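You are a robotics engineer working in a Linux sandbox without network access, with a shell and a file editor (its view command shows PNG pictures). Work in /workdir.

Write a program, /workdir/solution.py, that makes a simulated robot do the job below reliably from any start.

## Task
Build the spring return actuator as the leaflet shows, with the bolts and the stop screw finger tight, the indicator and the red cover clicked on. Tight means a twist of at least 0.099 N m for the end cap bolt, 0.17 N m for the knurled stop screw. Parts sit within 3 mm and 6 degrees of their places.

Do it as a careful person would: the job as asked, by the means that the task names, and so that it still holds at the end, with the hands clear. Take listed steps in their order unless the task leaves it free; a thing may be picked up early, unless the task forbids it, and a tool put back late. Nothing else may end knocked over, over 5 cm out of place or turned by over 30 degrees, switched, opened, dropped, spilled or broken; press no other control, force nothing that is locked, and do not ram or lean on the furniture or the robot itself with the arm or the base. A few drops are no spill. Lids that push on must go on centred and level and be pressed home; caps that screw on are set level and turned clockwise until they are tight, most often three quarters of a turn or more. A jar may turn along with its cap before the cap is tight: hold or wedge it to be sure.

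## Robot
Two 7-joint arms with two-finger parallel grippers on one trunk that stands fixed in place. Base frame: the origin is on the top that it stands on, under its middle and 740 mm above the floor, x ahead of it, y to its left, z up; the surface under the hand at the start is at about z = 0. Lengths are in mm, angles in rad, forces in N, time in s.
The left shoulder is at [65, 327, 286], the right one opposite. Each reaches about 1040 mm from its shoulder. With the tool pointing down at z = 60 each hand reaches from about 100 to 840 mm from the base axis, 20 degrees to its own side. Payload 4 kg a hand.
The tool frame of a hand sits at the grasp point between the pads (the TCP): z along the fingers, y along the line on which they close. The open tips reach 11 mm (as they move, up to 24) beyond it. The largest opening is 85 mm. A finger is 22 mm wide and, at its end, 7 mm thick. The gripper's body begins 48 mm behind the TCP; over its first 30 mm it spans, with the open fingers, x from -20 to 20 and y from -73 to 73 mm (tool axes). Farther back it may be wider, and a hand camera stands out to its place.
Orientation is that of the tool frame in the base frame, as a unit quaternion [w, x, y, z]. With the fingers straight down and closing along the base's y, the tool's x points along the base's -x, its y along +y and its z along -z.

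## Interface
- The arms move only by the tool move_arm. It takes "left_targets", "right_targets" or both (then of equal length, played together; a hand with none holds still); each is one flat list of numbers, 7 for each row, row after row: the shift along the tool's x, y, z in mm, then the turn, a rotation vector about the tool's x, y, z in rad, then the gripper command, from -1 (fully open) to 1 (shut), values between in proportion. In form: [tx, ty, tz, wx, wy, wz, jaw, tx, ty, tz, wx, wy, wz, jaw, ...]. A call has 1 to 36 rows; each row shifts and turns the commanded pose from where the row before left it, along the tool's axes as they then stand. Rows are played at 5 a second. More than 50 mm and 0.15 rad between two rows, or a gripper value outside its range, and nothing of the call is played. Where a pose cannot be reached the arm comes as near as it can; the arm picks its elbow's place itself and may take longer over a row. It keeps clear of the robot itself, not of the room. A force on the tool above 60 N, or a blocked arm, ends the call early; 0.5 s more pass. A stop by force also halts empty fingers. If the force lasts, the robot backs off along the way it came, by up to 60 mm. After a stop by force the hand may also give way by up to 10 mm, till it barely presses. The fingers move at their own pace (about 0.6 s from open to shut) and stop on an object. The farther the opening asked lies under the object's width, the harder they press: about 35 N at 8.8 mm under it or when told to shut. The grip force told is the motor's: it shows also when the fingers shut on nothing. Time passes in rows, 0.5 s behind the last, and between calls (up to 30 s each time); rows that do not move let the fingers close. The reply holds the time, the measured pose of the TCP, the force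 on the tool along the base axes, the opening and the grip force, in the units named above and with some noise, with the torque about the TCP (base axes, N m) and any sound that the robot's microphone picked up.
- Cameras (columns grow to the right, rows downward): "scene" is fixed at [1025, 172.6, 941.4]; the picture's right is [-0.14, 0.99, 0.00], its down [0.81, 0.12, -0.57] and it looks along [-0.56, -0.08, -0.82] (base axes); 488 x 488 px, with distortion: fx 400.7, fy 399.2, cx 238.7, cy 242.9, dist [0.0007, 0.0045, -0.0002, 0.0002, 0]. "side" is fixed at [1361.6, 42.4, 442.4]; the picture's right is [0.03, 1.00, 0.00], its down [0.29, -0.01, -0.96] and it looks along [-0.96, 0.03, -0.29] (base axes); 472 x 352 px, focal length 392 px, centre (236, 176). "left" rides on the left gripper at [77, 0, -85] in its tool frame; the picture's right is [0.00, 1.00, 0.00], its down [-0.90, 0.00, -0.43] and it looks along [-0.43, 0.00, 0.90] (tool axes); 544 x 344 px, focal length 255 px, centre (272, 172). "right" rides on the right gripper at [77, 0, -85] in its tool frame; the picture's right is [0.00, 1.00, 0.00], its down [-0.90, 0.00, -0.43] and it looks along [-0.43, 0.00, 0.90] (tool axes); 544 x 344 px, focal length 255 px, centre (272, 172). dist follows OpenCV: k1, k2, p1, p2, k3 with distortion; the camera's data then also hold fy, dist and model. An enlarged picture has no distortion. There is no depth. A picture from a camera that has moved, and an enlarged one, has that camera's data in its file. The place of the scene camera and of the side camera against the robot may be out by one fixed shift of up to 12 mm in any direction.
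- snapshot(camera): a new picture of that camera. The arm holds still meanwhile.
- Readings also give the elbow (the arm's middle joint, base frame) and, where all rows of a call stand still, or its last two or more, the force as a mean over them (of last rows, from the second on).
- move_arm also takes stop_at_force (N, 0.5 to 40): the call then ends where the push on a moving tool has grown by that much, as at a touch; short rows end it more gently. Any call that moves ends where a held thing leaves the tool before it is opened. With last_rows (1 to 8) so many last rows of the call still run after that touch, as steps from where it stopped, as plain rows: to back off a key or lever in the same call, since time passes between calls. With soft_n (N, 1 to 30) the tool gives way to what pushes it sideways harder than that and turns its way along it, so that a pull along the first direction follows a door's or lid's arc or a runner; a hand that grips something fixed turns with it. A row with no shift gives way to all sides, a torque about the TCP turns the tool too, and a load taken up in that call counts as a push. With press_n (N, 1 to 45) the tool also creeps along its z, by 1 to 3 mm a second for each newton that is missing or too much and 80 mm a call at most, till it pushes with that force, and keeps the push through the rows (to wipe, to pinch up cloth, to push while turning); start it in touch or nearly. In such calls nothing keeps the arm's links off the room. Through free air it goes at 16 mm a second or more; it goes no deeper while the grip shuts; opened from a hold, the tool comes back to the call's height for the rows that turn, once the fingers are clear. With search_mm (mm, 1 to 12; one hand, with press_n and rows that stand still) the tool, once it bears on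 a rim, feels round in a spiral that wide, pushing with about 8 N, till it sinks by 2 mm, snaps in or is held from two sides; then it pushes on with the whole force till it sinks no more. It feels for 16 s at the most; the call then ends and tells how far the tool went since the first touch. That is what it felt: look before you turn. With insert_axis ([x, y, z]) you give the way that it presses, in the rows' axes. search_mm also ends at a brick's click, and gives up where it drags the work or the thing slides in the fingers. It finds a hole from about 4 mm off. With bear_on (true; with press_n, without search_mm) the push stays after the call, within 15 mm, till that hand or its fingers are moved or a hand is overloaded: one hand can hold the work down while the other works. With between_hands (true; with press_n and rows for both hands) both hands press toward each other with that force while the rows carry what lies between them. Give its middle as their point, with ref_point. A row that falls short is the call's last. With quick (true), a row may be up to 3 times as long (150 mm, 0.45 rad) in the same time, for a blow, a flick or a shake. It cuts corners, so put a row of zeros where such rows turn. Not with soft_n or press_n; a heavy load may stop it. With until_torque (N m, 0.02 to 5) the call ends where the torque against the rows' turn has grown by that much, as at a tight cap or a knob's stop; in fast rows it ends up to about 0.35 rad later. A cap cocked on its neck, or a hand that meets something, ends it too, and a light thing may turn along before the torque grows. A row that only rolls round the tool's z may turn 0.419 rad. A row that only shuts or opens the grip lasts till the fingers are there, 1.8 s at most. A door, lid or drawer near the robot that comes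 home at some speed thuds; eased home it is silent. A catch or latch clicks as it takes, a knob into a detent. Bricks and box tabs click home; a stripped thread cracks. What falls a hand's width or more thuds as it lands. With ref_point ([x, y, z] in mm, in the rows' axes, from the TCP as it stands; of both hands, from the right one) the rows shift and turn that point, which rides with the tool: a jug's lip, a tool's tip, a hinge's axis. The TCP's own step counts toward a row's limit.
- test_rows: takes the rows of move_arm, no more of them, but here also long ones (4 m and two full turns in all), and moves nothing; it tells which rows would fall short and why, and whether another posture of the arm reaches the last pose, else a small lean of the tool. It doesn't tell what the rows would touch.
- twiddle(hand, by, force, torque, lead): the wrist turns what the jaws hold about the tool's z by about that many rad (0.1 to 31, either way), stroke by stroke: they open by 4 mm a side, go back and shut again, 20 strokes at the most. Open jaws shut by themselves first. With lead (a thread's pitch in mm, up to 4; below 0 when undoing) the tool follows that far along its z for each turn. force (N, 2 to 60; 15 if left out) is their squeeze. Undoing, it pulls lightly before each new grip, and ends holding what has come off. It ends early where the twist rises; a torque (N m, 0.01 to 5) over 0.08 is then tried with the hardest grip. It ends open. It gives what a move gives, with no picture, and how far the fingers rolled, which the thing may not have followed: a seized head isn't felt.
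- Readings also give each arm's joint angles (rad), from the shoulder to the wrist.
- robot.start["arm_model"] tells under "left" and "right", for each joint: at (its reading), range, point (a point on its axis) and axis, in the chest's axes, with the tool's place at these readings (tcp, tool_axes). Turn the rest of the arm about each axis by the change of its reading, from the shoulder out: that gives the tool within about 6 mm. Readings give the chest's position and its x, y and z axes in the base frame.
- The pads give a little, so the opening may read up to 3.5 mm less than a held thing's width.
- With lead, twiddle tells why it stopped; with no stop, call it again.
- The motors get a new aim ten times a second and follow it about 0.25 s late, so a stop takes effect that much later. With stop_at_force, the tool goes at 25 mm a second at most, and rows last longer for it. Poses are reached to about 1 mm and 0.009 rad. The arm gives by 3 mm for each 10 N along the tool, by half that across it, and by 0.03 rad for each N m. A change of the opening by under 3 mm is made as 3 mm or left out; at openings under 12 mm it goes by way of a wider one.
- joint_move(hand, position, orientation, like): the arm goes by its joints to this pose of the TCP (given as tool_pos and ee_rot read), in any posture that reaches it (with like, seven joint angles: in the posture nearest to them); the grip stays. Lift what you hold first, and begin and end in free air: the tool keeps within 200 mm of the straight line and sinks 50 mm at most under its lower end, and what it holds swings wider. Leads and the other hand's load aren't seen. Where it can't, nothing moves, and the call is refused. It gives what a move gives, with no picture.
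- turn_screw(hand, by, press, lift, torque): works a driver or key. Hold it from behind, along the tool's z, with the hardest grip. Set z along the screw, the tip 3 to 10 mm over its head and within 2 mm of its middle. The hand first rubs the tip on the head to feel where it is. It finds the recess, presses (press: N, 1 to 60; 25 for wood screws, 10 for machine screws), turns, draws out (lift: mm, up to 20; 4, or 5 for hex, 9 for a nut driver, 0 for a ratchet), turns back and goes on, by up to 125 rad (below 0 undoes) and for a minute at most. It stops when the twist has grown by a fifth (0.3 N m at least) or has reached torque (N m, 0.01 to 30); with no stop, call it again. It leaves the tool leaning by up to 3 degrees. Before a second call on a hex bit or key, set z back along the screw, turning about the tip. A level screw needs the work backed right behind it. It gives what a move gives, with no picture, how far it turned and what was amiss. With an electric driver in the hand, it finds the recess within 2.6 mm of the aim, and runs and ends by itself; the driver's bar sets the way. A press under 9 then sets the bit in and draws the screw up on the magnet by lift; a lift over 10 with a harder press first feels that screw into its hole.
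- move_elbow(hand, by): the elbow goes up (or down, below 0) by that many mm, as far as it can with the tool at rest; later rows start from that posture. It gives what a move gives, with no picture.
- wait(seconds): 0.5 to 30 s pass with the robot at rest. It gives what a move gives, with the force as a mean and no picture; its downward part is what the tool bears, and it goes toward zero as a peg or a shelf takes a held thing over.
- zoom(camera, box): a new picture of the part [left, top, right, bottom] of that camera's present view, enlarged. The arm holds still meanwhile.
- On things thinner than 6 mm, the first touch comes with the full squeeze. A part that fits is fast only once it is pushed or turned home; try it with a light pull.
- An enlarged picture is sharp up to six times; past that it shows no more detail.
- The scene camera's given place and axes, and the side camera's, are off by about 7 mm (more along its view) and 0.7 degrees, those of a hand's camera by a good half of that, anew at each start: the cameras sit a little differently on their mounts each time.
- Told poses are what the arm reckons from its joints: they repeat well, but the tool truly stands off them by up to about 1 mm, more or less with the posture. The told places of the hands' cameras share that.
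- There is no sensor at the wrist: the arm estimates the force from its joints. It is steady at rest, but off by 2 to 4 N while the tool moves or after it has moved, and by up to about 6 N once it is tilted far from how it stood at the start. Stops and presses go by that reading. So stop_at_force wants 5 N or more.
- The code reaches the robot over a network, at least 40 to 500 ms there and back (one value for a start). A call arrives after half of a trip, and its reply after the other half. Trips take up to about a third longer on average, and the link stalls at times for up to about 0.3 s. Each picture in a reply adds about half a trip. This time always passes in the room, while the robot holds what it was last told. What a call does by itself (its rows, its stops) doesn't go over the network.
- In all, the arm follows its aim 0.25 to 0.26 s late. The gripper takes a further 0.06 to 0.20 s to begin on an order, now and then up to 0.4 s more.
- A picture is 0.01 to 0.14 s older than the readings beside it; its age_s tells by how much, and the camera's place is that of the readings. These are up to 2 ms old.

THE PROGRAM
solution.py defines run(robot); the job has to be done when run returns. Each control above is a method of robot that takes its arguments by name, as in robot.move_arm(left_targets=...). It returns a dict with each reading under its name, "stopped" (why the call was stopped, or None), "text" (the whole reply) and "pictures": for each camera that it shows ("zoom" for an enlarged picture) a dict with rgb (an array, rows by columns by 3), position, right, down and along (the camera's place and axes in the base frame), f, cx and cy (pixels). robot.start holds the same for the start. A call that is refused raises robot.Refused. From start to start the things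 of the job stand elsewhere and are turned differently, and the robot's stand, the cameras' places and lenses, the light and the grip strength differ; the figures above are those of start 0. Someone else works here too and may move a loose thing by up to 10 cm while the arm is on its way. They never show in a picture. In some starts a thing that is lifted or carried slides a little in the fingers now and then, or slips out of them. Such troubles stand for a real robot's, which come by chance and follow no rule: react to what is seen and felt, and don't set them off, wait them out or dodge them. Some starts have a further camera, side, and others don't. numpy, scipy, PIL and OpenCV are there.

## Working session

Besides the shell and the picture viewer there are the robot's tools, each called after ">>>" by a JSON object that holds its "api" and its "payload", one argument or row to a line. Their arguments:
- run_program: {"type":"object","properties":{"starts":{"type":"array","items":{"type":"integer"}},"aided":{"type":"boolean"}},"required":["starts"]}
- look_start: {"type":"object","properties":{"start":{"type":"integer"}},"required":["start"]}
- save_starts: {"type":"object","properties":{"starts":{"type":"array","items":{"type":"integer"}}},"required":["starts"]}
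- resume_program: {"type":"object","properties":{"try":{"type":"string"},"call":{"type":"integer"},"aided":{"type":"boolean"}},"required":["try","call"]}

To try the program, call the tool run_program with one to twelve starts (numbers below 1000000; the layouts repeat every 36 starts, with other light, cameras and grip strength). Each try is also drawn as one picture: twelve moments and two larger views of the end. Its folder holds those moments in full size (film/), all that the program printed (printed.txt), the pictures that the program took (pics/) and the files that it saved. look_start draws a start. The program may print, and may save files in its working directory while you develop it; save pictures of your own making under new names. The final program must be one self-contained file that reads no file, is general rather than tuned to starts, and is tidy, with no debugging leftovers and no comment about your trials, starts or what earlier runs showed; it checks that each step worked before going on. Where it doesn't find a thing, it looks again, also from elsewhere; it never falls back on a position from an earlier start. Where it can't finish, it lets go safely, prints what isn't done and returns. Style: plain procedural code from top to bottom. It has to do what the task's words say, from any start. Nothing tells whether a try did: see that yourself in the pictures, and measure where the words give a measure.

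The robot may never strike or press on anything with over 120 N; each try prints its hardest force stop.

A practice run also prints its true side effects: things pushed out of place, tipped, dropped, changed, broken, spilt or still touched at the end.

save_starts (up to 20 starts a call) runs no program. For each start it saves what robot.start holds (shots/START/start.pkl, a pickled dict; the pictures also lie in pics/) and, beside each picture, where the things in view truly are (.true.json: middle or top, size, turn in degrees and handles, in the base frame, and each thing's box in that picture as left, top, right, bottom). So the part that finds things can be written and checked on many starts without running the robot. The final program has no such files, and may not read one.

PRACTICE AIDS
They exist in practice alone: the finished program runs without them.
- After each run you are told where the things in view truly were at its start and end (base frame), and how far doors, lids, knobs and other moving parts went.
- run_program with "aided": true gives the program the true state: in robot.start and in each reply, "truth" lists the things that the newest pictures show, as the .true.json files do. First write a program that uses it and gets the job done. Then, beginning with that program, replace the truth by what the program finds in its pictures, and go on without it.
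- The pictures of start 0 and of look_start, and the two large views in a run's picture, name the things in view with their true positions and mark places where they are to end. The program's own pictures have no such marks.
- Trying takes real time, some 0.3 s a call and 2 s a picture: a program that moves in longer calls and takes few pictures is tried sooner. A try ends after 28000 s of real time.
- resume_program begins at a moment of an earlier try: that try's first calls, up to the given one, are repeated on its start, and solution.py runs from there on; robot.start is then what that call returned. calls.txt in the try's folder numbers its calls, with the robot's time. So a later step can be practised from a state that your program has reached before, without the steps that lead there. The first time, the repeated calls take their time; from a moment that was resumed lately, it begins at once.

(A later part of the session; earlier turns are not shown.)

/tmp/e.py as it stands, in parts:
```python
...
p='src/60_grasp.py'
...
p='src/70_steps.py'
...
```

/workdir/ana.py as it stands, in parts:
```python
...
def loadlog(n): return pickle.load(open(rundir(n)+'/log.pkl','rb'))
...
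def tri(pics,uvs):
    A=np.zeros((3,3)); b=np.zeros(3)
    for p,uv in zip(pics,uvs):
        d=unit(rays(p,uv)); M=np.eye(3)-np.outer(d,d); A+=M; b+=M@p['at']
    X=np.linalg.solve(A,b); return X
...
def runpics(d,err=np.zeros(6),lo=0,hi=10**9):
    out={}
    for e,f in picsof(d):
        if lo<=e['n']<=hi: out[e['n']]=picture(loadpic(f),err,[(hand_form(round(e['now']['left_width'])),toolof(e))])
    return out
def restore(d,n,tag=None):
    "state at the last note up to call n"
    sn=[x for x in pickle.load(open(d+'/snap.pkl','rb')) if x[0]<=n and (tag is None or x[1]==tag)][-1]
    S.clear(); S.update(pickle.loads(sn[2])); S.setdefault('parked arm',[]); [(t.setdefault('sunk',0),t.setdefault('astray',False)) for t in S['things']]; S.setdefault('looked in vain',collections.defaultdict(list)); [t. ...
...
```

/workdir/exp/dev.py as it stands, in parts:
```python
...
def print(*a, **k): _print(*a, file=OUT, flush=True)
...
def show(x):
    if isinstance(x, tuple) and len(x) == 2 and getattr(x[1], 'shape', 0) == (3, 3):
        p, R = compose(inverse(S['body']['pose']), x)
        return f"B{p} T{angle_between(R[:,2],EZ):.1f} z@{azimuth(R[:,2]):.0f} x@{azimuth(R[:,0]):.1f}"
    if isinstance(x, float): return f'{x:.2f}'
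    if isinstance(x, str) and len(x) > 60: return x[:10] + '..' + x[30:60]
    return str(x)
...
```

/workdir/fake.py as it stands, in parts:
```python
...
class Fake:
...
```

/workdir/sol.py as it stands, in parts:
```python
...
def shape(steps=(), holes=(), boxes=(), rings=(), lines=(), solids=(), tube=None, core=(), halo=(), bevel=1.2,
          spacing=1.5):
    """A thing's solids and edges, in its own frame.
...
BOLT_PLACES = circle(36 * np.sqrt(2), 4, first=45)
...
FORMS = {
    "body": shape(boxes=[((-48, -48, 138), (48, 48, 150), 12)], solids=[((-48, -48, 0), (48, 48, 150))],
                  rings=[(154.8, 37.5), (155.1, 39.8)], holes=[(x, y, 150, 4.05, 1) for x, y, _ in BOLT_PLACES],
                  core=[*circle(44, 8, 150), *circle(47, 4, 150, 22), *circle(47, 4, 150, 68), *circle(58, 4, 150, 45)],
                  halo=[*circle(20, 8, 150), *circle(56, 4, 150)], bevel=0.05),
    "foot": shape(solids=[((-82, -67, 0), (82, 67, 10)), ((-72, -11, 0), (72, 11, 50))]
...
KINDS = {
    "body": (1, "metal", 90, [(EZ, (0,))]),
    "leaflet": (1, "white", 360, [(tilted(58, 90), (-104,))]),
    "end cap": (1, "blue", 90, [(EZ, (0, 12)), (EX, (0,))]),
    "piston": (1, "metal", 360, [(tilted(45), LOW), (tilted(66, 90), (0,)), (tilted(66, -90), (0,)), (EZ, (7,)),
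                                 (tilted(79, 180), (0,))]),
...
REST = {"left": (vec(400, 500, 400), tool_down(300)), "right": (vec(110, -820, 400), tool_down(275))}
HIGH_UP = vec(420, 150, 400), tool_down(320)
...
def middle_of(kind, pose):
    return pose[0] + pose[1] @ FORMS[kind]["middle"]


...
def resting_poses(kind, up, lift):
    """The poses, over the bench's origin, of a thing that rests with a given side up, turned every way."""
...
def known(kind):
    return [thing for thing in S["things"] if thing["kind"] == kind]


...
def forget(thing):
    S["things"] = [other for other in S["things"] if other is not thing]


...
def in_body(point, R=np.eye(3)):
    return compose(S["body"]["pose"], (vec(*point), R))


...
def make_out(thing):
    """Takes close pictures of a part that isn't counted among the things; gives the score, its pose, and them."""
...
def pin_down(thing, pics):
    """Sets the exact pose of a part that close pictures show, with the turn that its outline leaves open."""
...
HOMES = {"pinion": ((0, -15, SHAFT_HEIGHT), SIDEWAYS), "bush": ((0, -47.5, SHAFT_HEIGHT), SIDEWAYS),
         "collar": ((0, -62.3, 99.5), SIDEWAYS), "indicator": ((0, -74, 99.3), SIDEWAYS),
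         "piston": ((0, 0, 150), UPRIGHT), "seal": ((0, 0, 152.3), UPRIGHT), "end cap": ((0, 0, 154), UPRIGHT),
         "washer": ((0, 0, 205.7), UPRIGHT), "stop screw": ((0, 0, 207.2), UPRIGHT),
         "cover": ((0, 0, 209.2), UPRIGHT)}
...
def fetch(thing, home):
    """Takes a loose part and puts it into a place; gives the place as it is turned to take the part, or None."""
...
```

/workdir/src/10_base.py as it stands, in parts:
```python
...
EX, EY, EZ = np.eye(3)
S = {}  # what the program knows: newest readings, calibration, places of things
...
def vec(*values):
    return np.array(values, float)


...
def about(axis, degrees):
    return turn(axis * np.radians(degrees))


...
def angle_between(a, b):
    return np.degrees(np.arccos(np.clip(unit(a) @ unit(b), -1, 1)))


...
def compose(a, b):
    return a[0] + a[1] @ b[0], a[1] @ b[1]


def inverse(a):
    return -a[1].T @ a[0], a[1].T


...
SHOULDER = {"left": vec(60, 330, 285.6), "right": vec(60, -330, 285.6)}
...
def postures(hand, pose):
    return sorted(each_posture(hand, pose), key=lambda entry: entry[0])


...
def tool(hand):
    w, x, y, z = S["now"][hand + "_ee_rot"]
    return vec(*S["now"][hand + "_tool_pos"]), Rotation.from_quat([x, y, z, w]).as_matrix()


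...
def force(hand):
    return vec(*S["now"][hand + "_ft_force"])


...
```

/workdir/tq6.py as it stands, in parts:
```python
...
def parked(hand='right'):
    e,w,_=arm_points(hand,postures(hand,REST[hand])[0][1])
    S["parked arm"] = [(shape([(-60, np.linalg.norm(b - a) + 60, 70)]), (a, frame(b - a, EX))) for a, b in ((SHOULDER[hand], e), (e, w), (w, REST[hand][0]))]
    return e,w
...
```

```bash
cd /workdir && cat mk.sh ana.py tq8.py tq6.py exp/drop2.py res.py mc.py; ls exp runs | head -100
```

```text
#!/bin/bash
# mk.sh exp/file.py : dev build ; mk.sh : final build (note() lines dropped)
cd /workdir
if [ -z "$1" ]; then cat src/*.py | grep -v '^ *note(' > solution.py; else cat src/*.py exp/dev.py "$@" > solution.py; fi
(cat src/*.py; echo "def note(*a): pass") > sol.py
python3 -c "import ast;ast.parse(open('solution.py').read())"
import pickle,json,glob,os,numpy as np,cv2
from PIL import Image
import sol
from sol import *
np.set_printoptions(precision=2, suppress=True, linewidth=200)
def rundir(n,start=None): return sorted(glob.glob(f'/workdir/runs/{n:03d}_*'))[0] if isinstance(n,int) else n
def loadlog(n): return pickle.load(open(rundir(n)+'/log.pkl','rb'))
def zooms(n): return sorted(glob.glob(rundir(n)+'/pics/*_zoom.png'),key=lambda f:int(os.path.basename(f).split('_')[0]))
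def loadpic(f):
    p={k:(np.array(v) if isinstance(v,list) else v) for k,v in json.load(open(f[:-4]+'.json')).items()}
    p['rgb']=np.array(Image.open(f).convert('RGB')); return p
def toolof(e,h='left'):
    w,x,y,z=e['now'][h+'_ee_rot']; return vec(*e['now'][h+'_tool_pos']),Rotation.from_quat([x,y,z,w]).as_matrix()
def picsof(n):
    L=[e for e in loadlog(n) if e['name']=='zoom']; Z=zooms(n); Z=Z[len(Z)-len(L):]
    return list(zip(L,Z))
def draw(pic,items,k=2,crop=None,color=(0,255,0),blockers=()):
    im=cv2.resize(np.clip(pic['rgb'],0,255).astype(np.uint8),None,fx=k,fy=k,interpolation=cv2.INTER_CUBIC)
    for form,pose in items:
        p,t=outline(form,pose,pic,blockers)
        if len(p)==0: continue
        uv=(project(pic,p@pose[1].T+pose[0])+0.5)*k-0.5
        for u,v in uv: cv2.circle(im,(int(round(u*16)),int(round(v*16))),12,color,-1,cv2.LINE_AA,4)
    if crop: im=im[crop[1]*k:crop[3]*k,crop[0]*k:crop[2]*k]
    return Image.fromarray(im)
def ortho(pic,pose,lo,hi,ppm,z=0,grid=5):
    "rectified view of plane z in the frame pose, with ticks"
    xs=np.arange(lo[0],hi[0],1/ppm); ys=np.arange(hi[1],lo[1],-1/ppm)
    P=np.dstack([*np.meshgrid(xs,ys),np.full((len(ys),len(xs)),z)])
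    im=np.clip(sample(pic['rgb'],project(pic,P@pose[1].T+pose[0])),0,255).astype(np.uint8).copy()
    for x in np.arange(np.ceil(lo[0]/grid)*grid,hi[0],grid):
        u=int(round((x-lo[0])*ppm))
        for y in np.arange(np.ceil(lo[1]/grid)*grid,hi[1],grid):
            v=int(round((hi[1]-y)*ppm)); cv2.circle(im,(u,v),1,(255,0,255),-1)
            if u<grid*ppm and y%(2*grid)==0: cv2.putText(im,f'{y:g}',(0,v),0,0.4,(0,255,0))
        if x%(2*grid)==0: cv2.putText(im,f'{x:g}',(u-8,im.shape[0]-3),0,0.4,(0,255,0))
    return Image.fromarray(im)
from mont import mont
def pic0(run,name):
    x=np.load('/workdir/cal0.npy'); return picture(loadpic(f'{rundir(run)}/pics/{name:03d}_zoom.png'),x[5:])
B0=(vec(364.87,201.35,0),about(EZ,45))
def inB(p,R=np.eye(3)): return compose(B0,(vec(*p),R))
def tri(pics,uvs):
    A=np.zeros((3,3)); b=np.zeros(3)
    for p,uv in zip(pics,uvs):
        d=unit(rays(p,uv)); M=np.eye(3)-np.outer(d,d); A+=M; b+=M@p['at']
    X=np.linalg.solve(A,b); return X
def toB(X): return (np.asarray(X)-B0[0])@B0[1]
def rzmap(pics,c,rs,zs,form=None,pose=None):
    a=np.linspace(0,2*np.pi,72,endpoint=False); out=np.zeros((len(zs),len(rs)))
    T=np.column_stack([-np.sin(a),np.cos(a),0*a])
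    for i,z in enumerate(zs):
        X=np.stack([c[0]+rs[:,None]*np.cos(a),c[1]+rs[:,None]*np.sin(a),np.full((len(rs),72),z)],-1).reshape(-1,3)
        for p in pics:
            uv,n,_=traced(p,(np.zeros(3),np.eye(3)),X,np.tile(T,(len(rs),1)))
            out[i]+=np.maximum(agreement(p,uv,n,1),0).reshape(len(rs),72).mean(1)/len(pics)
    mx=ndimage.maximum_filter(out,(9,5)); pk=sorted([(round(out[i,j],2),round(float(rs[j]),1),round(float(zs[i]),1)) for i,j in zip(*np.nonzero(out==mx))],reverse=True)
    return [tuple(map(float,p)) for p in pk[:10]]
def runpics(d,err=np.zeros(6),lo=0,hi=10**9):
    out={}
    for e,f in picsof(d):
        if lo<=e['n']<=hi: out[e['n']]=picture(loadpic(f),err,[(hand_form(round(e['now']['left_width'])),toolof(e))])
    return out
def restore(d,n,tag=None):
    "state at the last note up to call n"
    sn=[x for x in pickle.load(open(d+'/snap.pkl','rb')) if x[0]<=n and (tag is None or x[1]==tag)][-1]
    S.clear(); S.update(pickle.loads(sn[2])); S.setdefault('parked arm',[]); [(t.setdefault('sunk',0),t.setdefault('astray',False)) for t in S['things']]; S.setdefault('looked in vain',collections.defaultdict(list)); [t.update(grip=Grip(*t['grip'])) for t in S['things']+[S['held'] or {}] if 'grip' in t]; S['now']=[e for e in loadlog(d) if e['n']<=max(sn[0],1)][-1]['now']; return sn[0]
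def fresh(f='v/a.png'):
    if os.path.exists(f): os.remove(f)
    return f
from tq6 import *
def replay(d,n,kind,pics,pick=None,tag=None):
    restore('/workdir/runs/'+d,n,tag); parked()
    P=runpics('/workdir/runs/'+d,S['camera_error'],min(pics),max(pics)); P=[P[k] for k in pics]
    th=pick() if pick else [t for t in known(kind) if not t['fitted']][0]
    sol.two_pictures=lambda t:list(P); sol.close_pictures=lambda *a:iter(())
    sol.note=lambda *a:print('  ',*[show(x)+f' T{angle_between(x[1][:,2],EZ):.1f}' if isinstance(x,tuple) and len(x)==2 else x for x in a]) if a[0] else 0
    def nosearch(*a): raise Trouble('search')
    sol.search=nosearch
    t=time.time()
    try: inspect(th)
    except Trouble as e: print(e)
    print(f'{time.time()-t:.1f}s'); return th,P
if __name__=='__main__':
    replay('022_start9',837,'stop screw',[835,837][:0] or [837,841],tag='inspected')
    replay('022_start9',855,'stop screw',[852,855],tag='inspected')
    replay('022_start9',873,'stop screw',[870,873],tag='inspected')
    pick=lambda:min(known('spring'),key=lambda t:np.linalg.norm(t['pose'][0]-in_body((25,0,163))[0]))
    for n,p in ((485,[483,485]),(503,[501,503])):
        th,P=replay('022_start10',n,'spring',p,pick)
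    th['fitted']=False; chain(th,th['home'])
from ana import *
import sol,sys,time
def show(x):
    p,R=compose(inverse(S['body']['pose']),x); return f"B{p.round()} up{R[2].round(2)} z@{azimuth(R[:,2]):.0f}"
def parked(hand='right'):
    e,w,_=arm_points(hand,postures(hand,REST[hand])[0][1])
    S["parked arm"] = [(shape([(-60, np.linalg.norm(b - a) + 60, 70)]), (a, frame(b - a, EX))) for a, b in ((SHOULDER[hand], e), (e, w), (w, REST[hand][0]))]
    return e,w
def chain(th,home):
    job=JOBS[th['kind']]; goals=[along(spun(home,sp,home[1][:,2]),job.short) for sp in range(0,360,job.key or 15)]
    print(th['kind'],show(th['pose']))
    for _ in range(5):
        t=time.time(); g=plan_grasp(th,goals,home[1][:,2],{},{})
        if g: print('   direct',g['way'],round(g['cost'],1),f'{time.time()-t:.0f}s'); return
        def take(m,g): print('   set up',m['kind'],g['way'],round(g['cost'],1),show(g['goal']),f'{time.time()-t:.0f}s'); m['pose']=g['goal']
        sol.take=take; sol.put_down=sol.inspect=lambda *a:None
        try: set_up(th,goals,home[1][:,2])
        except Trouble as e: print('   ',e,f'{time.time()-t:.0f}s'); return
if __name__=='__main__':
  for d,n,kind in (('020_start4',46,'piston'),('020_start11',545,'bolt'),('020_start11',903,'cover'),('020_start2',327,'indicator'),('020_start1',234,'bush'),('019_start9',10**9,'spring'),('019_start3',718,'stop screw')):
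    restore('/workdir/runs/'+d,n,'inspected'); parked()
    th=min([t for t in known(kind) if not t['fitted']],key=lambda t:t['pose'][0][2])
    chain(th,in_body(*HOMES[kind]) if kind in HOMES else in_body(BOLT_PLACES[2]+190*EZ) if kind=='bolt' else in_body((25,0,163)))
  print(parked(),postures('right',REST['right'])[0])

SEED=2
ODDS={'spring':0.35,'bolt':0.5,'pinion':0.5,'piston':0.5}
_tighten=tighten
def tighten(thing):
    if thing['kind']=='stop screw': _tighten(thing)
_insert=insert
def insert(home):
    thing=S['held']; job=JOBS[thing['kind']]
    if 'drops' not in thing:
        thing['drops']=RNG.random()<ODDS.get(thing['kind'],0.6)
        mode=RNG.choice(['lift','rise','move'],p=[0.4,0.2,0.4]); f=RNG.uniform(0.15,0.85)
        if thing['drops']:
            goal=compose(along(home,job.entry+20),inverse(thing['in_hand']))
            way=plan_way(HAND,goal); v=np.zeros(3)
            if way and mode!='lift':
                rise,drop,route=way
                if rise: checked(line(HAND,moved(S['aim'][HAND],EZ*rise*(f if mode=='rise' else 1))))
                if mode=='move':
                    j0=joint_angles(HAND); j=j0+(route[-1]-j0)*f; p=arm_points(HAND,j)[2]; q=arm_points(HAND,j0+(route[-1]-j0)*(f+0.05))[2]
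                    for r in route[:int(f*len(route))]: checked(by_joints(HAND,arm_points(HAND,r)[2],r))
                    checked(by_joints(HAND,p,j))
                    for speed in (28,18,8):
                        d=unit(q[0]-p[0])*speed; ps=[moved(p,d*k) for k in (1,2,3)]
                        if reachable(HAND,ps[-1]) and hand_gaps(ps,opening(HAND)+10,others(),held_load(HAND)).min()>8: break
                    v=p[1].T@d
            jaw=float(np.clip(1-2*(thing['grip'].width+12)/85,-1,1))
            note('DROP',thing['kind'],str(mode),round(np.linalg.norm(v)),held_pose())
            call('move_arm',left_targets=[*map(float,v),0,0,0,1]+[*map(float,v),0,0,0,jaw]*2+[0,0,0,0,0,0,jaw]); S['aim'][HAND]=tool(HAND)
            set_jaws(HAND,0)
            raise Trouble('dropped for a test')
    return _insert(home)
def run(robot):
    global RNG
    t0=time.time()
    try:
        RNG=np.random.default_rng([SEED,int(robot.start['pictures']['scene']['rgb'].astype(int).sum())])
        begin(robot); survey(); res=[]; skip=set()
        def attempt(name,f):
            try: f(); return True
            except (Trouble,robot.Refused) as e:
                res.append(name+' FAILED'); note('FAILED',name,str(e)); print('FAILED',name,e)
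                try: make_safe()
                except (Trouble,robot.Refused) as e: print('unsafe',e)
                return False
            finally: dump()
        for step in STEPS:
            if step in skip: continue
            if step=='springs':
                pockets = in_body((0, 0, SPRING_HEIGHT))[0], frame(EZ, known("piston")[0]["pose"][1][:, 0])
                for k in (0,2,4,1,3,5):
                    if not attempt('spring',lambda:assemble('spring',compose(pockets,(POCKETS[k],UPRIGHT)))):
                        for t in known('spring'):
                            if not t['fitted'] and 'drops' in t: t['kind']='spring'; t['fitted']=True; t['home']=t['pose']; t['lost']=1
            elif step=='seal': attempt(step,lambda:assemble('seal',in_body(*HOMES['seal'])))
            elif step=='bolts':
                holes = in_body((0, 0, CAP_TOP))[0], frame(EZ, known("end cap")[0]["pose"][1][:, 0])
                for k in (0,2,1,3):
                    if not attempt('bolt',lambda:assemble('bolt',compose(holes,(BOLT_PLACES[k],UPRIGHT)))):
                        for t in known('bolt'):
                            if not t['fitted'] and 'drops' in t: t['fitted']=True
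            elif not attempt(step,lambda:do_step(step)):
                skip|={'pinion':{'bush','collar','indicator','piston','springs'},'bush':{'collar','indicator'},'piston':{'springs'},'end cap':{'bolts','washer','stop screw','cover'},'stop screw':{'cover'},'washer':{'stop screw','cover'}}.get(step,set())
        _print(', '.join(res) or 'all ok')
    except Exception: print(traceback.format_exc()); _print('CRASH')
    finally:
        print('real',round(time.time()-t0),'cpu',round(time.process_time())); dump()
import sys,pickle,base64,zlib
d=f'/workdir/runs/{sys.argv[1]}_start{sys.argv[2]}'; n=int(sys.argv[3])
sn=[x for x in pickle.load(open(d+'/snap.pkl','rb')) if x[0]<=n][-1]; assert sn[0]==n,sn[:2]
now=[e for e in pickle.load(open(d+'/log.pkl','rb')) if e['n']==n][0]['now']
b=base64.b64encode(zlib.compress(pickle.dumps((sn[2],now)))).decode()
open('exp/state.py','w').write(f'''
import base64, zlib
def begin(robot):
    st, now = pickle.loads(zlib.decompress(base64.b64decode("{b}")))
    S.clear(); S.update(pickle.loads(st)); S["robot"], S["now"] = robot, now
    for t in S["things"] + [S["held"] or {{}}]:
        if "grip" in t: t["grip"] = Grip(*t["grip"])
def springs():
    B = S["body"]["pose"]; t = LOG[-1]["truth"] or []
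    P = [((vec(*x["centre"]) - B[0]) @ B[1], x["tilt"], x["name"]) for x in (t.get("things", []) if isinstance(t, dict) else t)]
    return [(round(azimuth(p)), round(float(np.hypot(*p[:2])), 1), k) for p, k, n in P if "spring" in n and p[2] > 140 and (k > 1 or abs(np.hypot(*p[:2]) - 25) > 1.5)], [(p.round(1).tolist(), k) for p, k, n in P if "cap seal" in n]
def where(hand=HAND):
    return compose(inverse(S["body"]["pose"]), tool(hand))[0].round(1).tolist(), opening(hand), S["now"][hand + "_finger_force"], (force(hand) @ S["body"]["pose"][1]).round().tolist()
''')
print(sn[:2],len(b))
from tq6 import *
import sys
RUNS=['025_start40','025_start55','025_start36','025_start43','025_start47','025_start42']
def stage(kind):
    "put earlier parts into the assembly"
    order=['pinion','bush','collar','indicator','piston','spring','seal','end cap','bolt','washer','stop screw','cover']
    for k in order[:order.index(kind)]:
        for i,t in enumerate(known(k)):
            t['pose']=in_body(*HOMES[k]) if k in HOMES else in_body(POCKETS[i]+163*EZ) if k=='spring' else in_body(BOLT_PLACES[i]+190*EZ); t['fitted']=True; t['home']=t['pose']
def sample_pose(kind,rng,th,ups=None):
    ups=ups or [u for u,l in KINDS[kind][3] if 0 in l]
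    while True:
        up=ups[rng.integers(len(ups))]; z,R=resting_poses(kind,up,0)[0]; R=about(EZ,rng.uniform(0,360))@R
        p=in_body((rng.uniform(-350,350),rng.uniform(-220,150),0))[0]*(1,1,0)+z
        X=np.concatenate([FORMS[kind]['skin'],FORMS[kind]['corners']])@R.T
        gap=lambda p:gaps(X+p,np.zeros(len(X)),others(th))[1:].min()
        if gap(p)<0.5: continue
        if rng.random()<0.7:
            d=heading(rng.uniform(0,360)); q=p.copy()
            for _ in range(60):
                g=gap(q)
                if g<1: return q,R
                q=q+d*max(g-0.5,0.4)
                if np.linalg.norm(q-p)>200: break
            continue
        return p,R
def feasible(th,hand='left',endwise=True,pick=56,limit=14):
    sol.STEEPEST_PICK=pick; st=sol.stance; sol.stance=lambda poses,h=hand:st(poses,h); parked('right' if hand=='left' else 'left')
    try:
        seen=set()
        for gl in (90,):
            for least,cost,way,end,spin in grasp_options(th,gl,True):
                if (way[0].endwise and not endwise) or cost>9: continue
                c=best_approach(th,compose((th['pose'][0],end),hold_pose(*way,spin)),way[0].width)[0]
                if c+cost<30: return True
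        return False
    finally: sol.stance=st
if __name__=='__main__':
  rng=np.random.default_rng(int(sys.argv[1]))
  for kind in sys.argv[3:]:
    kind=kind.replace('_',' '); res=[]; t0=time.time()
    for n in range(int(sys.argv[2])):
        restore('/workdir/runs/'+RUNS[n%6],60,'surveyed'); parked(); stage(kind); th=known(kind)[0]; th['sunk']=0
        th['pose']=sample_pose(kind,rng,th,[tilted(151,180)] if kind=='piston' else None)
        r='base' if feasible(th,endwise=False) else 'endwise' if feasible(th) else 'steep' if feasible(th,pick=76) else 'right' if feasible(th,'right',pick=76) else 'NONE'
        res.append(r)
        if r not in('base','endwise'): print('   ',r,show(th['pose']),flush=True)
    print(kind,collections.Counter(res),f'{time.time()-t0:.0f}s',flush=True)
exp:
common.py
dev.py
drop.py
drop2.py
e1.py
e2.py
e3.py
e4.py
e5.py
e6.py
e7.py
e8.py
e9.py
nobolt.py
notw.py
state.py

runs:
002_start0
003_start0
004_start0
005_start0
006_start0
007_start0
008_start0
009_start0
010_start0
011_start0
012_start0
014_start0
014_start12
014_start2
014_start9
017_start0
017_start12
017_start13
017_start17
017_start3
017_start6
017_start8
017_start9
018_start9
019_start0
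019_start12
019_start13
019_start3
019_start6
019_start9
020_start1
020_start10
020_start11
020_start2
020_start4
020_start5
020_start7
021_start1
021_start10
021_start13
021_start2
021_start4
021_start5
021_start7
021_start9
022_start1
022_start10
022_start13
022_start2
022_start4
022_start5
022_start7
022_start9
023_start10
024_start11
024_start14
024_start15
024_start16
024_start17
024_start18
024_start19
024_start8
025_start36
025_start38
025_start39
025_start40
025_start42
025_start43
025_start44
025_start47
025_start48
025_start55
026_start20
026_start21
026_start22
026_start23
026_start24
026_start25
026_start26
026_start27
026_start28
```

```bash
cd /workdir && sed -i 's/held_load(HAND)/held_load()/' exp/drop2.py && ./mk.sh /dev/null && cat exp/dev.py && cat nt.sh mz.py mv.py && cat > tr.py <<'EOF'
"tr.py: offline replays"
from tq6 import *
def truth_at(d,n,name):
    for e in [e for e in loadlog(d) if e['n']<=n][::-1]:
        t=e.get('truth') or []
        t=t.get('things',[]) if isinstance(t,dict) else t
        f=[x for x in t if name in x['name']]
        if f: return [(x['name'],np.round(compose(inverse(S['body']['pose']),(vec(*x['centre']),np.eye(3)))[0],1).tolist(),x.get('tilt')) for x in f]
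def verbose():
    sol.note=lambda *a:print('     ',*[show(x)+f' T{angle_between(x[1][:,2],EZ):.1f}' if isinstance(x,tuple) and len(x)==2 and isinstance(x[0],np.ndarray) else x for x in a]) if a[0] else 0
def load(d,n,tag=None):
    d='/workdir/runs/'+d; restore(d,n,tag); parked(); S['parked']='right'; S['held']=None; verbose(); return d
def replay(d,kind,calls,n=None,astray=True,name=None):
    d=load(d,n or calls[-1]+1)
    P=runpics(d,S['camera_error'],min(calls),max(calls)); P=[P[k] for k in calls]
    X=tri(P,[p['rgb'].shape[1::-1]*np.ones(2)/2 for p in P]) if len(P)>1 else None
    c=[t for t in known(kind) if not t['fitted']]
    th=min(c,key=lambda t:np.linalg.norm(middle_of(kind,t['pose'])-X)) if c else None
    if th is None or np.linalg.norm(middle_of(kind,th['pose'])-X)>30:
        R=resting_poses(kind,KINDS[kind][3][0][0],0)[0][1]; th={'kind':kind,'pose':(X-R@FORMS[kind]['middle'],R),'fitted':False}
    forget(th); th['astray']=astray
    it=iter(P); sol.close_pictures=lambda *a:it
    t=time.time(); score,pose,pics=make_out(th); th['pose']=pose; S['things'].append(th)
    print(d[-11:],kind,calls,f'score {score:.2f}',show(pose),f'{time.time()-t:.0f}s')
    pin_down(th,pics); print('      mid',toBody(middle_of(kind,th['pose'])),'truth',truth_at(d,calls[-1],name or kind))
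    return th,P
def toBody(X): return np.round((X-S['body']['pose'][0])@S['body']['pose'][1],1)
def zoomcalls(d,lo,hi): return [e['n'] for e in loadlog('/workdir/runs/'+d) if e['name']=='zoom' and lo<=e['n']<=hi]
EOF
for s in 36 38 43 47; do echo == $s; grep -E "Trying|Stopped|FAILED|set up|not there|looked for|DROP|inspected (washer|bolt)" runs/025_start$s/notes.txt | tail -22 | cut -c1-150; done
```

```text
# ================= dev only
import pickle, time, sys, traceback
np.set_printoptions(precision=2, suppress=True, linewidth=250)
_call = call
_print = print
OUT = open('notes.txt', 'w')
def print(*a, **k): _print(*a, file=OUT, flush=True)
LOG = []
import copyreg
copyreg.pickle(Grip, lambda g: (tuple, (tuple(g),)))
SNAP = []
def call(name, **a):
    r = _call(name, **a)
    n = S['ncall'] = S.get('ncall', 0) + 1
    LOG.append(dict(n=n, name=name, args=a, text=r.get('text'), stopped=r.get('stopped'), truth=r.get('truth'),
                    held=S['held'] and (S['held']['kind'], S['held'].get('in_hand')),
                    now={k: v for k, v in S['now'].items() if k not in ('arm_model', 'text', 'truth')}))
    t = [l for l in r['text'].split('\n') if l.startswith('heard')]
    if t or (r['stopped'] and 'as much as was asked' not in r['stopped'] and 'it sank' not in r['stopped'] and name != 'twiddle'):
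        print(f'   !! [{n}]', name, t, r['stopped'])
    return r
def dump():
    pickle.dump(LOG, open('log.pkl', 'wb')); pickle.dump(SNAP, open('snap.pkl', 'wb'))
def state():
    return pickle.dumps({k: v for k, v in S.items() if k not in ('robot', 'now')})
def show(x):
    if isinstance(x, tuple) and len(x) == 2 and getattr(x[1], 'shape', 0) == (3, 3):
        p, R = compose(inverse(S['body']['pose']), x)
        return f"B{p} T{angle_between(R[:,2],EZ):.1f} z@{azimuth(R[:,2]):.0f} x@{azimuth(R[:,0]):.1f}"
    if isinstance(x, float): return f'{x:.2f}'
    if isinstance(x, str) and len(x) > 60: return x[:10] + '..' + x[30:60]
    return str(x)
def note(*a):
    if not a[0]: return
    SNAP.append((S.get('ncall', 0), a[0], state()))
    print(f"[{S.get('ncall',0)} t={S['now']['clock']:.0f}]", *map(show, a))
_survey = survey
def survey():
    _survey()
    print('body', S['body']['pose'][0], azimuth(S['body']['pose'][1][:, 0]), S['camera_error'], 'gain', S['gain'])
    print('; '.join(f"{t['kind']} {np.round(compose(inverse(S['body']['pose']), t['pose'])[0]).astype(int).tolist()}" for t in S['things']))
    note('surveyed', 'missing', [k for k in KINDS if missing(k)])
_run = run
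def run(robot):
    t0 = time.time()
    try: _run(robot)
    except Exception: print(traceback.format_exc()); _print('CRASH')
    finally:
        print('real', round(time.time() - t0), 'cpu', round(time.process_time())); dump(); _print(open('notes.txt').read().splitlines()[-2][:150])
#!/bin/bash
# nt.sh run start from-pattern : short notes
f=runs/$1_start$2/notes.txt
sed -n "/${3:-surveyed}/,\$p" $f | grep -v "${4:-hover\|bias}" | sed 's/np.float64//g; s/stopped in\.\. \?//; s/ \+/ /g' | cut -c1-${5:-130}
"mz.py cols scale RUN:START:a-b[/step] (picture numbers, for runs without log)"
from ana import *
import sys
from PIL import ImageDraw
cols,sc=int(sys.argv[1]),float(sys.argv[2]); ims=[]
for a in sys.argv[3:]:
    r,s,cs=a.split(':'); Z=zooms(f'/workdir/runs/{r}_start{s}')
    for c in cs.split(','):
        c,_,st=c.partition('/'); lo,_,hi=c.partition('-')
        for n in range(int(lo),min(int(hi or lo)+1,len(Z)),int(st or 1)):
            im=Image.open(Z[n]).convert('RGB').resize((int(544*sc),int(344*sc))); ImageDraw.Draw(im).text((3,3),f'{s}:{n}',fill=(255,255,0)); ims.append(im)
w,h=ims[0].size; W=Image.new('RGB',(w*cols,h*-(-len(ims)//cols)))
for k,im in enumerate(ims): W.paste(im,(w*(k%cols),h*(k//cols)))
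W.save(fresh())
"mv.py cols scale RUN:START:call,call ... -> v/a.png"
from ana import *
import sys
from PIL import ImageDraw
cols,sc=int(sys.argv[1]),float(sys.argv[2]); ims=[]
for a in sys.argv[3:]:
    r,s,cs=a.split(':'); P={e['n']:f for e,f in picsof(f'/workdir/runs/{r}_start{s}')}
    for c in cs.split(','):
        n=max(k for k in P if k<=int(c)); im=Image.open(P[n]).convert('RGB').resize((int(544*sc),int(344*sc))); ImageDraw.Draw(im).text((3,3),f'{s}:{n}',fill=(255,255,0)); ims.append(im)
w,h=ims[0].size; W=Image.new('RGB',(w*cols,h*-(-len(ims)//cols)))
for k,im in enumerate(ims): W.paste(im,(w*(k%cols),h*(k//cols)))
W.save(fresh())
== 36
[799 t=1473] DROP washer move 28 B[116.11 -38.67 193.49] T0.4 z@-131 x@13.7
Trying again: dropped for a test.
[807 t=1486] inspected washer B[ 83.06 -40.76  15.67] T0.0 z@-56 x@-45.2 0.36 0.41
Trying again: the fingers met something on their way to the washer.
[822 t=1515] inspected washer B[ 83.91 -41.3   16.11] T0.0 z@-52 x@-0.0 0.63 0.64
Trying again: the fingers met something on their way to the washer.
[837 t=1544] inspected washer B[ 83.79 -41.13  16.05] T0.0 z@-67 x@0.0 0.62 0.62
Trying again: the washer is not where it was.
[848 t=1568] inspected washer B[ 84.   -41.    16.53] T0.0 z@136 x@0.0 0.61 0.62
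Trying again: the washer is not where it was.
[862 t=1609] inspected washer B[ 83.77 -40.92  15.91] T0.0 z@122 x@-45.3 0.63 0.62
Trying again: the washer is not where it was.
[874 t=1634] inspected washer B[ 83.82 -40.93  16.15] T0.0 z@111 x@-45.3 0.62 0.62
Trying again: the washer is not where it was.
[886 t=1672] inspected washer B[ 83.65 -41.08  16.19] T0.0 z@108 x@0.0 0.62 0.63
Trying again: the washer is not where it was.
[897 t=1696] inspected washer B[ 83.92 -41.16  16.4 ] T0.0 z@132 x@0.0 0.64 0.61
Trying again: the washer is not where it was.
[912 t=1738] inspected washer B[ 83.75 -41.29  16.03] T0.0 z@137 x@-45.3 0.63 0.62
Trying again: the washer is not where it was.
[918 t=1754] FAILED washer the washer could not be fitted
FAILED washer the washer could not be fitted
== 38
FAILED bolt the bolt can't be gripped where it lies
[745 t=1115] inspected bolt B[240.3   54.26  53.66] T0.0 z@-89 x@0.6 0.75 0.73
[754 t=1127] DROP bolt lift 0 B[239.76  54.59 103.66] T0.1 z@26 x@0.1
Trying again: dropped for a test.
[764 t=1139] inspected bolt B[235.84 116.37  11.79] T87.0 z@-3 x@165.8 0.48 0.49
[764 t=1139] FAILED bolt the bolt can't be gripped where it lies
FAILED bolt the bolt can't be gripped where it lies
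[769 t=1152] inspected bolt B[285.84  54.27  52.98] T0.0 z@-49 x@0.6 0.70 0.69
[797 t=1187] inspected washer B[200.01 -17.45  15.74] T0.0 z@-61 x@-45.6 0.87 0.88
[808 t=1199] DROP washer rise 0 B[200.2  -18.07  80.74] T0.1 z@90 x@-0.0
Trying again: dropped for a test.
[818 t=1211] inspected washer B[172.92 -19.08   5.76] T22.4 z@-179 x@-47.9 0.81 0.81
Trying again: the fingers did not close on the washer.
[838 t=1241] inspected washer B[169.43 -23.74   4.9 ] T17.5 z@-178 x@-46.1 0.48 0.48
Trying again: the fingers did not close on the washer.
[857 t=1268] not there washer B[161.7  -12.49   1.44] T0.0 z@-72 x@-45.6 0.03
[876 t=1291] looked for washer 0 None []
[882 t=1313] looked for washer 190.00 None []
[906 t=1331] looked for washer 0 None []
[930 t=1354] looked for washer 0 None []
[930 t=1354] FAILED washer no washer was found
FAILED washer no washer was found
== 43
[1458 t=2646] looked for bolt 0 None []
[1464 t=2669] looked for bolt 190.00 None []
[1488 t=2694] looked for bolt 0 None []
[1512 t=2728] looked for bolt 0 None []
[1512 t=2728] FAILED bolt no bolt was found
FAILED bolt no bolt was found
[1517 t=2742] inspected bolt B[286.11  54.57  52.83] T0.0 z@28 x@1.8 0.68 0.68
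[1527 t=2756] DROP bolt rise 0 B[285.86  55.08 108.34] T0.1 z@-49 x@1.1
Trying again: dropped for a test.
[1538 t=2771] not there bolt B[286.35  49.01  15.85] T0.1 z@-164 x@30.8 0.12
[1556 t=2797] looked for bolt 0 B[285.76  54.49  53.97] T0.0 z@79 x@-14.3 []
[1560 t=2809] inspected bolt B[286.04  54.17  52.84] T0.0 z@156 x@-15.7 0.73 0.65
[1609 t=2908] not there bolt B[100.53  38.03 196.33] T87.5 z@14 x@-166.8 0.13
[1628 t=2936] looked for bolt 0 B[ 33.08 142.21   6.36] T87.0 z@-157 x@23.7 []
[1634 t=2951] inspected bolt B[ 31.88 141.64   6.18] T87.0 z@-158 x@21.3 0.31 0.31
[1634 t=2951] FAILED bolt the bolt can't be gripped where it lies
FAILED bolt the bolt can't be gripped where it lies
[1642 t=2978] inspected washer B[200.01 -17.08  15.02] T0.0 z@-73 x@-45.7 0.96 0.96
[1685 t=3052] DROP stop screw rise 0 B[ 254.48 -197.45   96.53] T89.5 z@93 x@-92.5
Trying again: dropped for a test.
[1772 t=3522] DROP cover lift 0 B[282.22 -49.02  50.1 ] T0.1 z@0 x@-0.0
Trying again: dropped for a test.
== 47
FAILED bolt no bolt was found
[939 t=1810] not there bolt B[239.67  54.46  53.76] T0.1 z@-175 x@0.7 0.00
[939 t=1810] looked for bolt 0 None []
[939 t=1810] looked for bolt 190.00 None []
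[939 t=1810] looked for bolt 0 None []
[939 t=1810] looked for bolt 0 None []
[939 t=1810] FAILED bolt no bolt was found
FAILED bolt no bolt was found
[940 t=1820] not there bolt B[285.77  54.51  53.73] T0.1 z@-153 x@0.0 0.00
[940 t=1820] looked for bolt 0 None []
[940 t=1820] looked for bolt 190.00 None []
[940 t=1820] looked for bolt 0 None []
[940 t=1820] looked for bolt 0 None []
[940 t=1820] FAILED bolt no bolt was found
FAILED bolt no bolt was found
[941 t=1830] not there washer B[200.03 -17.22  15.47] T0.0 z@-88 x@-45.7 0.00
[941 t=1830] looked for washer 0 None []
[941 t=1830] looked for washer 190.00 None []
[941 t=1830] looked for washer 0 None []
[941 t=1830] looked for washer 0 None []
[941 t=1830] FAILED washer no washer was found
FAILED washer no washer was found
```

```bash
cd /workdir && cat > t_a.py <<'EOF'
from tr import *
for d,kind,n,name in (('025_start36','washer',807,None),('025_start36','washer',822,None),('025_start38','washer',818,None),('025_start38','washer',838,None),('025_start38','bolt',740,None),('025_start38','bolt',764,None),('025_start43','bolt',1065,None),('025_start43','bolt',1089,None),('025_start47','bolt',757,None)):
    try: replay(d,kind,zoomcalls(d,n-8,n)[-2:],n)
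    except Exception as e: import traceback; traceback.print_exc()
EOF
cat > t_b.py <<'EOF'
from tr import *
for d,kind,n,name in (('025_start39','piston',304,None),('025_start40','cover',1073,None),('025_start44','cover',1183,None),('025_start44','cover',1138,None),('025_start55','cover',10**6,None)):
    try:
        if n==10**6: n=[x[0] for x in pickle.load(open('runs/'+d+'/snap.pkl','rb')) if x[1]=='inspected'][-1]
        replay(d,kind,zoomcalls(d,n-8,n)[-2:],n)
    except Exception as e: import traceback; traceback.print_exc()
EOF
export OMP_NUM_THREADS=1; (timeout 500 python3 t_a.py > v/ta.txt 2>&1 &) ; timeout 500 python3 t_b.py; sleep 20; cat v/ta.txt
```

```text
025_start39 piston [302, 304] score 0.77 B[-300.  120.   17.] up[-0.47  0.01 -0.88] z@25 26s
      told apart 0.51 2
      inspected piston B[-300.  120.   17.] up[-0.47  0.01 -0.88] z@25 T152.1 0.77 0.77
      mid [-310.5  114.6   38.7] truth [('actuator piston', [-310.8, 114.6, 39.8], 152)]
025_start40 cover [1070, 1073] score 0.94 B[-52.  99.   1.] up[0. 0. 1.] z@-178 8s
      told apart 0.4 2
      inspected cover B[-53.  99.  15.] up[-0.  0. -1.] z@24 T180.0 0.92 0.9
      mid [-52.5  98.7   7.7] truth None
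025_start44 cover [1179, 1183] score 0.98 B[  74. -104.    1.] up[-0.02  0.01  1.  ] z@-74 7s
      told apart 0.4 2
      inspected cover B[  74. -104.   14.] up[ 0.  0. -1.] z@122 T180.0 0.93 0.91
      mid [  74.  -104.4    7.5] truth None
025_start44 cover [1134, 1138] score 0.98 B[392.   7.  -0.] up[-0.   -0.01  1.  ] z@-138 4s
      told apart 0.4 2
      inspected cover B[392.   7.  -0.] up[-0. -0.  1.] z@-140 T0.0 0.98 0.98
      mid [392.    7.1   6.5] truth None
025_start55 cover [1100, 1102] score 0.92 B[ 30. 148.  -0.] up[ 0.   -0.01  1.  ] z@70 7s
      told apart 0.4 2
      inspected cover B[ 30. 148.  -0.] up[-0.  0.  1.] z@-110 T0.0 0.92 0.92
      mid [ 29.8 147.8   6.6] truth None
Traceback (most recent call last):
  File "/workdir/t_a.py", line 3, in <module>
    try: replay(d,kind,zoomcalls(d,n-8,n)[-2:],n)
         ~~~~~~^^^^^^^^^^^^^^^^^^^^^^^^^^^^^^^^^^
  File "/workdir/tr.py", line 18, in replay
    th=min(c,key=lambda t:np.linalg.norm(middle_of(kind,t['pose'])-X)) if c else None
       ~~~^^^^^^^^^^^^^^^^^^^^^^^^^^^^^^^^^^^^^^^^^^^^^^^^^^^^^^^^^^^^
  File "/workdir/tr.py", line 18, in <lambda>
    th=min(c,key=lambda t:np.linalg.norm(middle_of(kind,t['pose'])-X)) if c else None
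                                         ~~~~~~~~~~~~~~~~~~~~~~~~~^~
TypeError: unsupported operand type(s) for -: 'float' and 'NoneType'
025_start36 washer [805, 807] score 0.97 B[ 81. -36.  10.] up[0.05 0.03 1.  ] z@-43 4s
      inspected washer B[ 81. -36.  10.] up[0. 0. 1.] z@-36 T0.0 0.97 0.98
      mid [ 80.8 -36.   10.4] truth [('sealing washer', [80.9, -36.4, 12.4], 180)]
025_start36 washer [819, 822] score 0.77 B[ 81. -36.  12.] up[0.09 0.05 0.99] z@119 5s
      inspected washer B[ 81. -36.  12.] up[0. 0. 1.] z@122 T0.0 0.69 0.77
      mid [ 81.2 -36.   12. ] truth [('sealing washer', [80.9, -36.4, 12.4], 180)]
025_start38 washer [815, 818] score 0.96 B[173. -19.   6.] up[0.23 0.31 0.92] z@-179 4s
      inspected washer B[173. -19.   6.] up[0.22 0.31 0.92] z@-179 T22.5 0.95 0.95
      mid [172.9 -19.1   5.8] truth [('sealing washer', [174.3, -19.2, 6.0], 157)]
025_start38 washer [834, 838] score 0.52 B[169. -24.   5.] up[0.29 0.09 0.95] z@-178 5s
      inspected washer B[169. -24.   5.] up[0.29 0.09 0.95] z@-178 T17.5 0.52 0.52
      mid [169.4 -23.7   4.9] truth [('sealing washer', [170.0, -23.5, 5.0], 162)]
025_start38 bolt [738, 740] score 0.67 B[ 37. -86.   9.] up[ 0.98  0.06 -0.21] z@-119 8s
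      inspected bolt B[ 37. -86.   9.] up[ 0.98  0.07 -0.21] z@-119 T101.9 0.69 0.69
      mid [ 46.6 -68.9  13.1] truth [('end cap bolt', [-35.0, 36.1, 177.0], 0), ('end cap bolt', [47.6, -69.3, 13.0], 103)]
025_start38 bolt [761, 764] score 0.33 B[242.  52.  33.] up[ 0.5  -0.   -0.87] z@120 7s
      inspected bolt B[242.  52.  33.] up[ 0.5  -0.   -0.86] z@120 T149.9 0.33 0.33
      mid [246.7  43.5  50.2] truth [('end cap bolt', [-35.0, 36.1, 177.0], 0), ('end cap bolt', [47.6, -69.3, 13.0], 103)]
025_start43 bolt [1062, 1065] score 0.66 B[ 92. -59.   6.] up[ 1.   -0.04  0.05] z@66 7s
      inspected bolt B[ 92. -59.   6.] up[ 1.   -0.05  0.05] z@66 T87.0 0.66 0.65
      mid [ 83.7 -77.4   4.5] truth [('end cap bolt', [-15.3, 51.5, 193.1], 83), ('end cap bolt', [82.7, -78.1, 5.1], 87)]
025_start43 bolt [1086, 1089] score 0.58 B[195.  59.  28.] up[0.99 0.09 0.09] z@177 4s
      inspected bolt B[195.  61.  27.] up[0.99 0.12 0.05] z@175 T87.0 0.59 0.66
      mid [214.8  58.7  25.9] truth [('end cap bolt', [-15.3, 51.5, 193.1], 83), ('end cap bolt', [82.7, -78.1, 5.1], 87)]
```

```bash
cd /workdir && cat fake.py | head -80; cat tq10.py tq11.py | head -60; ls runs/026_start27 runs/026_start28; cat runs/026_start27/printed.txt
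```

```text
"kinematic stand-in for the robot: no physics, blank pictures"
import pickle,numpy as np,sol
from scipy.spatial.transform import Rotation
class Fake:
    class Refused(Exception): pass
    def __init__(s,start,m):
        s.m=m; s.start=pickle.load(open(f'/workdir/shots/{start}/start.pkl','rb')); s.now={k:v for k,v in s.start.items() if k!='pictures'}; s.t=0
    def put(s,h,pose,q):
        x,y,z,w=Rotation.from_matrix(pose[1]).as_quat(); s.now.update({h+'_tool_pos':list(pose[0]),h+'_ee_rot':[w,x,y,z],h+'_joint angles':list(q)})
    def rep(s,**k): s.now['clock']=round(s.t,1); return {**s.now,'stopped':None,'text':'','pictures':{},**k}
    def joint_move(s,hand,position,orientation,like):
        w,x,y,z=orientation; s.t+=1+3*np.abs(np.array(like)-s.now[hand+'_joint angles']).max(); s.put(hand,(np.array(position),Rotation.from_quat([x,y,z,w]).as_matrix()),like); return s.rep()
    def move_arm(s,**a):
        m=s.m; h='left' if 'left_targets' in a else 'right'; P=m.tool(h); rows=np.reshape(a[h+'_targets'],(-1,7))
        for r in rows: P=m.compose(P,(r[:3],m.turn(r[3:6])))
        q=m.nearest_posture(h,P,m.joint_angles(h)); assert q is not None,P
        s.put(h,P,q); s.now[h+'_width']=(1-rows[-1,6])*42.5; s.t+=0.6+0.2*len(rows); return s.rep()
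    def zoom(s,camera,box): s.t+=.3; return s.rep(pictures={'zoom':s.start['pictures'][camera]})
from tq8 import *
d='/workdir/runs/024_start14'
restore(d,160,'not there'); P=list(runpics(d,S['camera_error'],162,178).values())
c=vec(453,38); reg=(c-180,c+180)
sol.places_to_look=lambda near:iter([(P,reg,0)])
sol.note=lambda *a:print('  ',*[show(x) if isinstance(x,tuple) and len(x)==2 else x for x in a]) if a[0] else 0
t=time.time()
for th in loose_parts():
    b=blockers_near(th['pose'],th); pics=[p for p in P if in_sight(th['kind'],th['pose'],p,b)[0].mean()>0.6]
    if len(pics)>2: print(th['kind'],len(pics),round(refit(th,th['pose'],pics,freedom([2*EX,2*EY]),1.5)[0],2),end='; ')
print(time.time()-t)
print(show(search('collar')['pose']),time.time()-t); print([show(s['pose']) for s in known('spring')])
th,P=replay('024_start17',247,'indicator',[228,231,234,237,240,243,247][:0] or [k for k in runpics('/workdir/runs/024_start17',lo=226,hi=247)],tag='inspected')
print(th['sunk']); chain(th,in_body(*HOMES['indicator']))
from tq8 import *
d='/workdir/runs/024_start14'
restore(d,160,'not there'); PP=runpics(d,S['camera_error'],162,178); P=list(PP.values())
th=known('stop screw')[0]; b=blockers_near(th['pose'],th)
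pics=[p for p in P if in_sight(th['kind'],th['pose'],p,b)[0].mean()>0.6]
ims=[draw(p,[(FORMS['stop screw'],th['pose'])],1) for p in pics]
W=Image.new('RGB',(544*2,344*3))
for k,im in enumerate(ims[:6]): W.paste(im.resize((544,344)),(544*(k%2),344*(k//2)))
W.save(fresh())
c=vec(453,38); reg=(c-180,c+180)
sol.places_to_look=lambda near:iter([(P,reg,0)])
search('collar'); print([show(t['pose']) for t in known('stop screw')])
runs/026_start27:
calls.txt
film
film.png
pics
printed.txt
solution.py

runs/026_start28:
calls.txt
film
film.png
pics
printed.txt
solution.py
Stopped: the spring can't be gripped where it lies.
Not done: springs, seal, end cap, bolts, washer, stop screw, cover.
```

```bash
cd /workdir && cat > tk.py <<'EOF'
"kinematic chain tests"
from tr import *
from fake import Fake
from mc import stage
def rig(d,n,tag=None):
    d=load(d,n,tag); f=Fake(0,sol); f.now=dict(S['now']); S['robot']=f; S['heard']=''; S['bumped']=[]
    for h in ('left','right'):
        pose=REST[h] if h=='right' else HIGH_UP; f.put(h,pose,postures(h,pose)[0][1]); f.now[h+'_width']=85; f.now[h+'_ft_force']=[0,0,0]
    S['now']=dict(f.now); S['aim']={h:tool(h) for h in SHOULDER}; S['jaw']=dict.fromkeys(SHOULDER,-1.0)
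    sol.holding=lambda:S['held'] is not None
    sol.still_there=lambda *a:None; sol.look=lambda *a:None; sol.seen_in_hand=lambda s:(S['held']['in_hand'],1.0)
    def insp(t): t.setdefault('sunk',0); t.setdefault('score',1)
    sol.inspect=insp
    return f
def go(th,home):
    t=time.time(); print(th['kind'],show(th['pose']),flush=True); th.setdefault('sunk',0); th['score']=1
    def ins(place): print('   INSERT',f'{time.time()-t:.0f}s cpu, robot {S["robot"].t:.0f}s'); S['held']=None
    sol.insert=ins
    for k in range(7):
        try:
            if sol.fetch(th,home): return True
        except Trouble as e: print('   TROUBLE',e,f'{time.time()-t:.0f}s'); return False
    print('   LOOP'); return False
def home_of(kind): return in_body(*HOMES[kind]) if kind in HOMES else in_body(BOLT_PLACES[2]+190*EZ) if kind=='bolt' else in_body((25,0,163))
def put(kind,p,up,yaw,k=0):
    th=[t for t in known(kind) if not t['fitted']][k]; z,R=resting_poses(kind,up,0)[0]; th['pose']=(in_body((p[0],p[1],0))[0]*(1,1,0)+z+p[2]*EZ,about(EZ,yaw)@R); return th
EOF
for s in 36 38 39 40 42 43 44 47 48 55; do echo $s $(grep -m1 "^body" runs/025_start$s/notes.txt | cut -c1-40); done; grep -E "inspected (seal|spring)|set up|FAILED" runs/025_start43/notes.txt | sed -n '8,22p' | cut -c1-170;  grep -E "FAILED" -B3 runs/025_start42/notes.txt | cut -c1-170
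```

```text
36 body [363.91 200.98 -0.36] 44.698482475
38 body [363.28 201.27 0.02] 45.050068130
39 body [399.49 166.48 0.17] 45.129476230
40 body [363.78 130.42 -0.01] 45.060364637
42 body [364.49 129.95 0.57] 45.126990637
43 body [364.28 131.51 -0.06] 45.098618363
44 body [363.9 201.92 -0.1 ] 45.140908690
47 body [364.48 201.44 0.36] 45.089358878
48 body [364.38 201.39 -0.26] 45.046364371
55 body [398.92 166.17 0.09] 45.016231713
[614 t=1118] inspected spring B[ -52.37 -237.42   17.8 ] T0.0 z@1 x@-45.7 0.96 0.96
[642 t=1164] inspected seal B[-300.15   20.07   16.79] T0.0 z@35 x@-45.7 0.91 0.93
[685 t=1231] inspected seal B[-174.58   79.51    2.04] T0.0 z@105 x@-45.7 0.96 0.91
[685 t=1231] set up seal (0, 0, -1.4, 0, 165, 4.6) B[  -3.11 -126.04    2.3 ] T0.0 z@0 x@89.3 5.56
[706 t=1273] inspected seal B[  19.41 -149.09    1.95] T0.0 z@-155 x@-45.7 0.92 0.89
[706 t=1273] set up seal (0, 0, -1.4, 0, 285, 4.6) B[-150.24   10.35    2.3 ] T0.0 z@0 x@-60.7 5.24
[731 t=1315] inspected seal B[-149.81   10.41    1.67] T0.0 z@36 x@-60.5 0.96 0.88
[731 t=1315] set up seal (0, 0, -1.4, 0, 225, 4.6) B[  -3.11 -126.04    2.3 ] T0.0 z@0 x@29.3 5.25
[750 t=1348] inspected seal B[-148.99   10.26    1.67] T0.0 z@33 x@-45.7 0.93 0.91
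[750 t=1348] set up seal (0, 0, -1.4, 180, 120, 4.6) B[  -3.11 -126.04    2.3 ] T0.0 z@0 x@-15.7 5.27
[770 t=1386] inspected seal B[  13.89 -107.24    7.18] T7.2 z@-90 x@-45.4 0.91 0.90
[787 t=1412] inspected seal B[ -15.41 -119.65    1.85] T0.0 z@94 x@-45.7 0.92 0.93
[787 t=1412] set up seal (0, 0, -1.4, 180, 105, 4.6) B[  78.1 -127.8    2.3] T0.0 z@0 x@29.3 5.08
[804 t=1442] inspected seal B[  -5.76 -152.43    1.77] T0.0 z@41 x@-45.7 0.93 0.94
[804 t=1442] set up seal (0, 0, -1.4, 180, 120, 4.6) B[  78.1 -127.8    2.3] T0.0 z@0 x@14.3 5.07
Trying again: dropped for a test.
[448 t=805] inspected spring B[-457.43  -83.95    7.33] T90.0 z@-63 x@-152.5 0.65 0.68
[448 t=805] grasp spring None
[448 t=805] FAILED spring the spring can't be gripped where it lies
FAILED spring the spring can't be gripped where it lies
```

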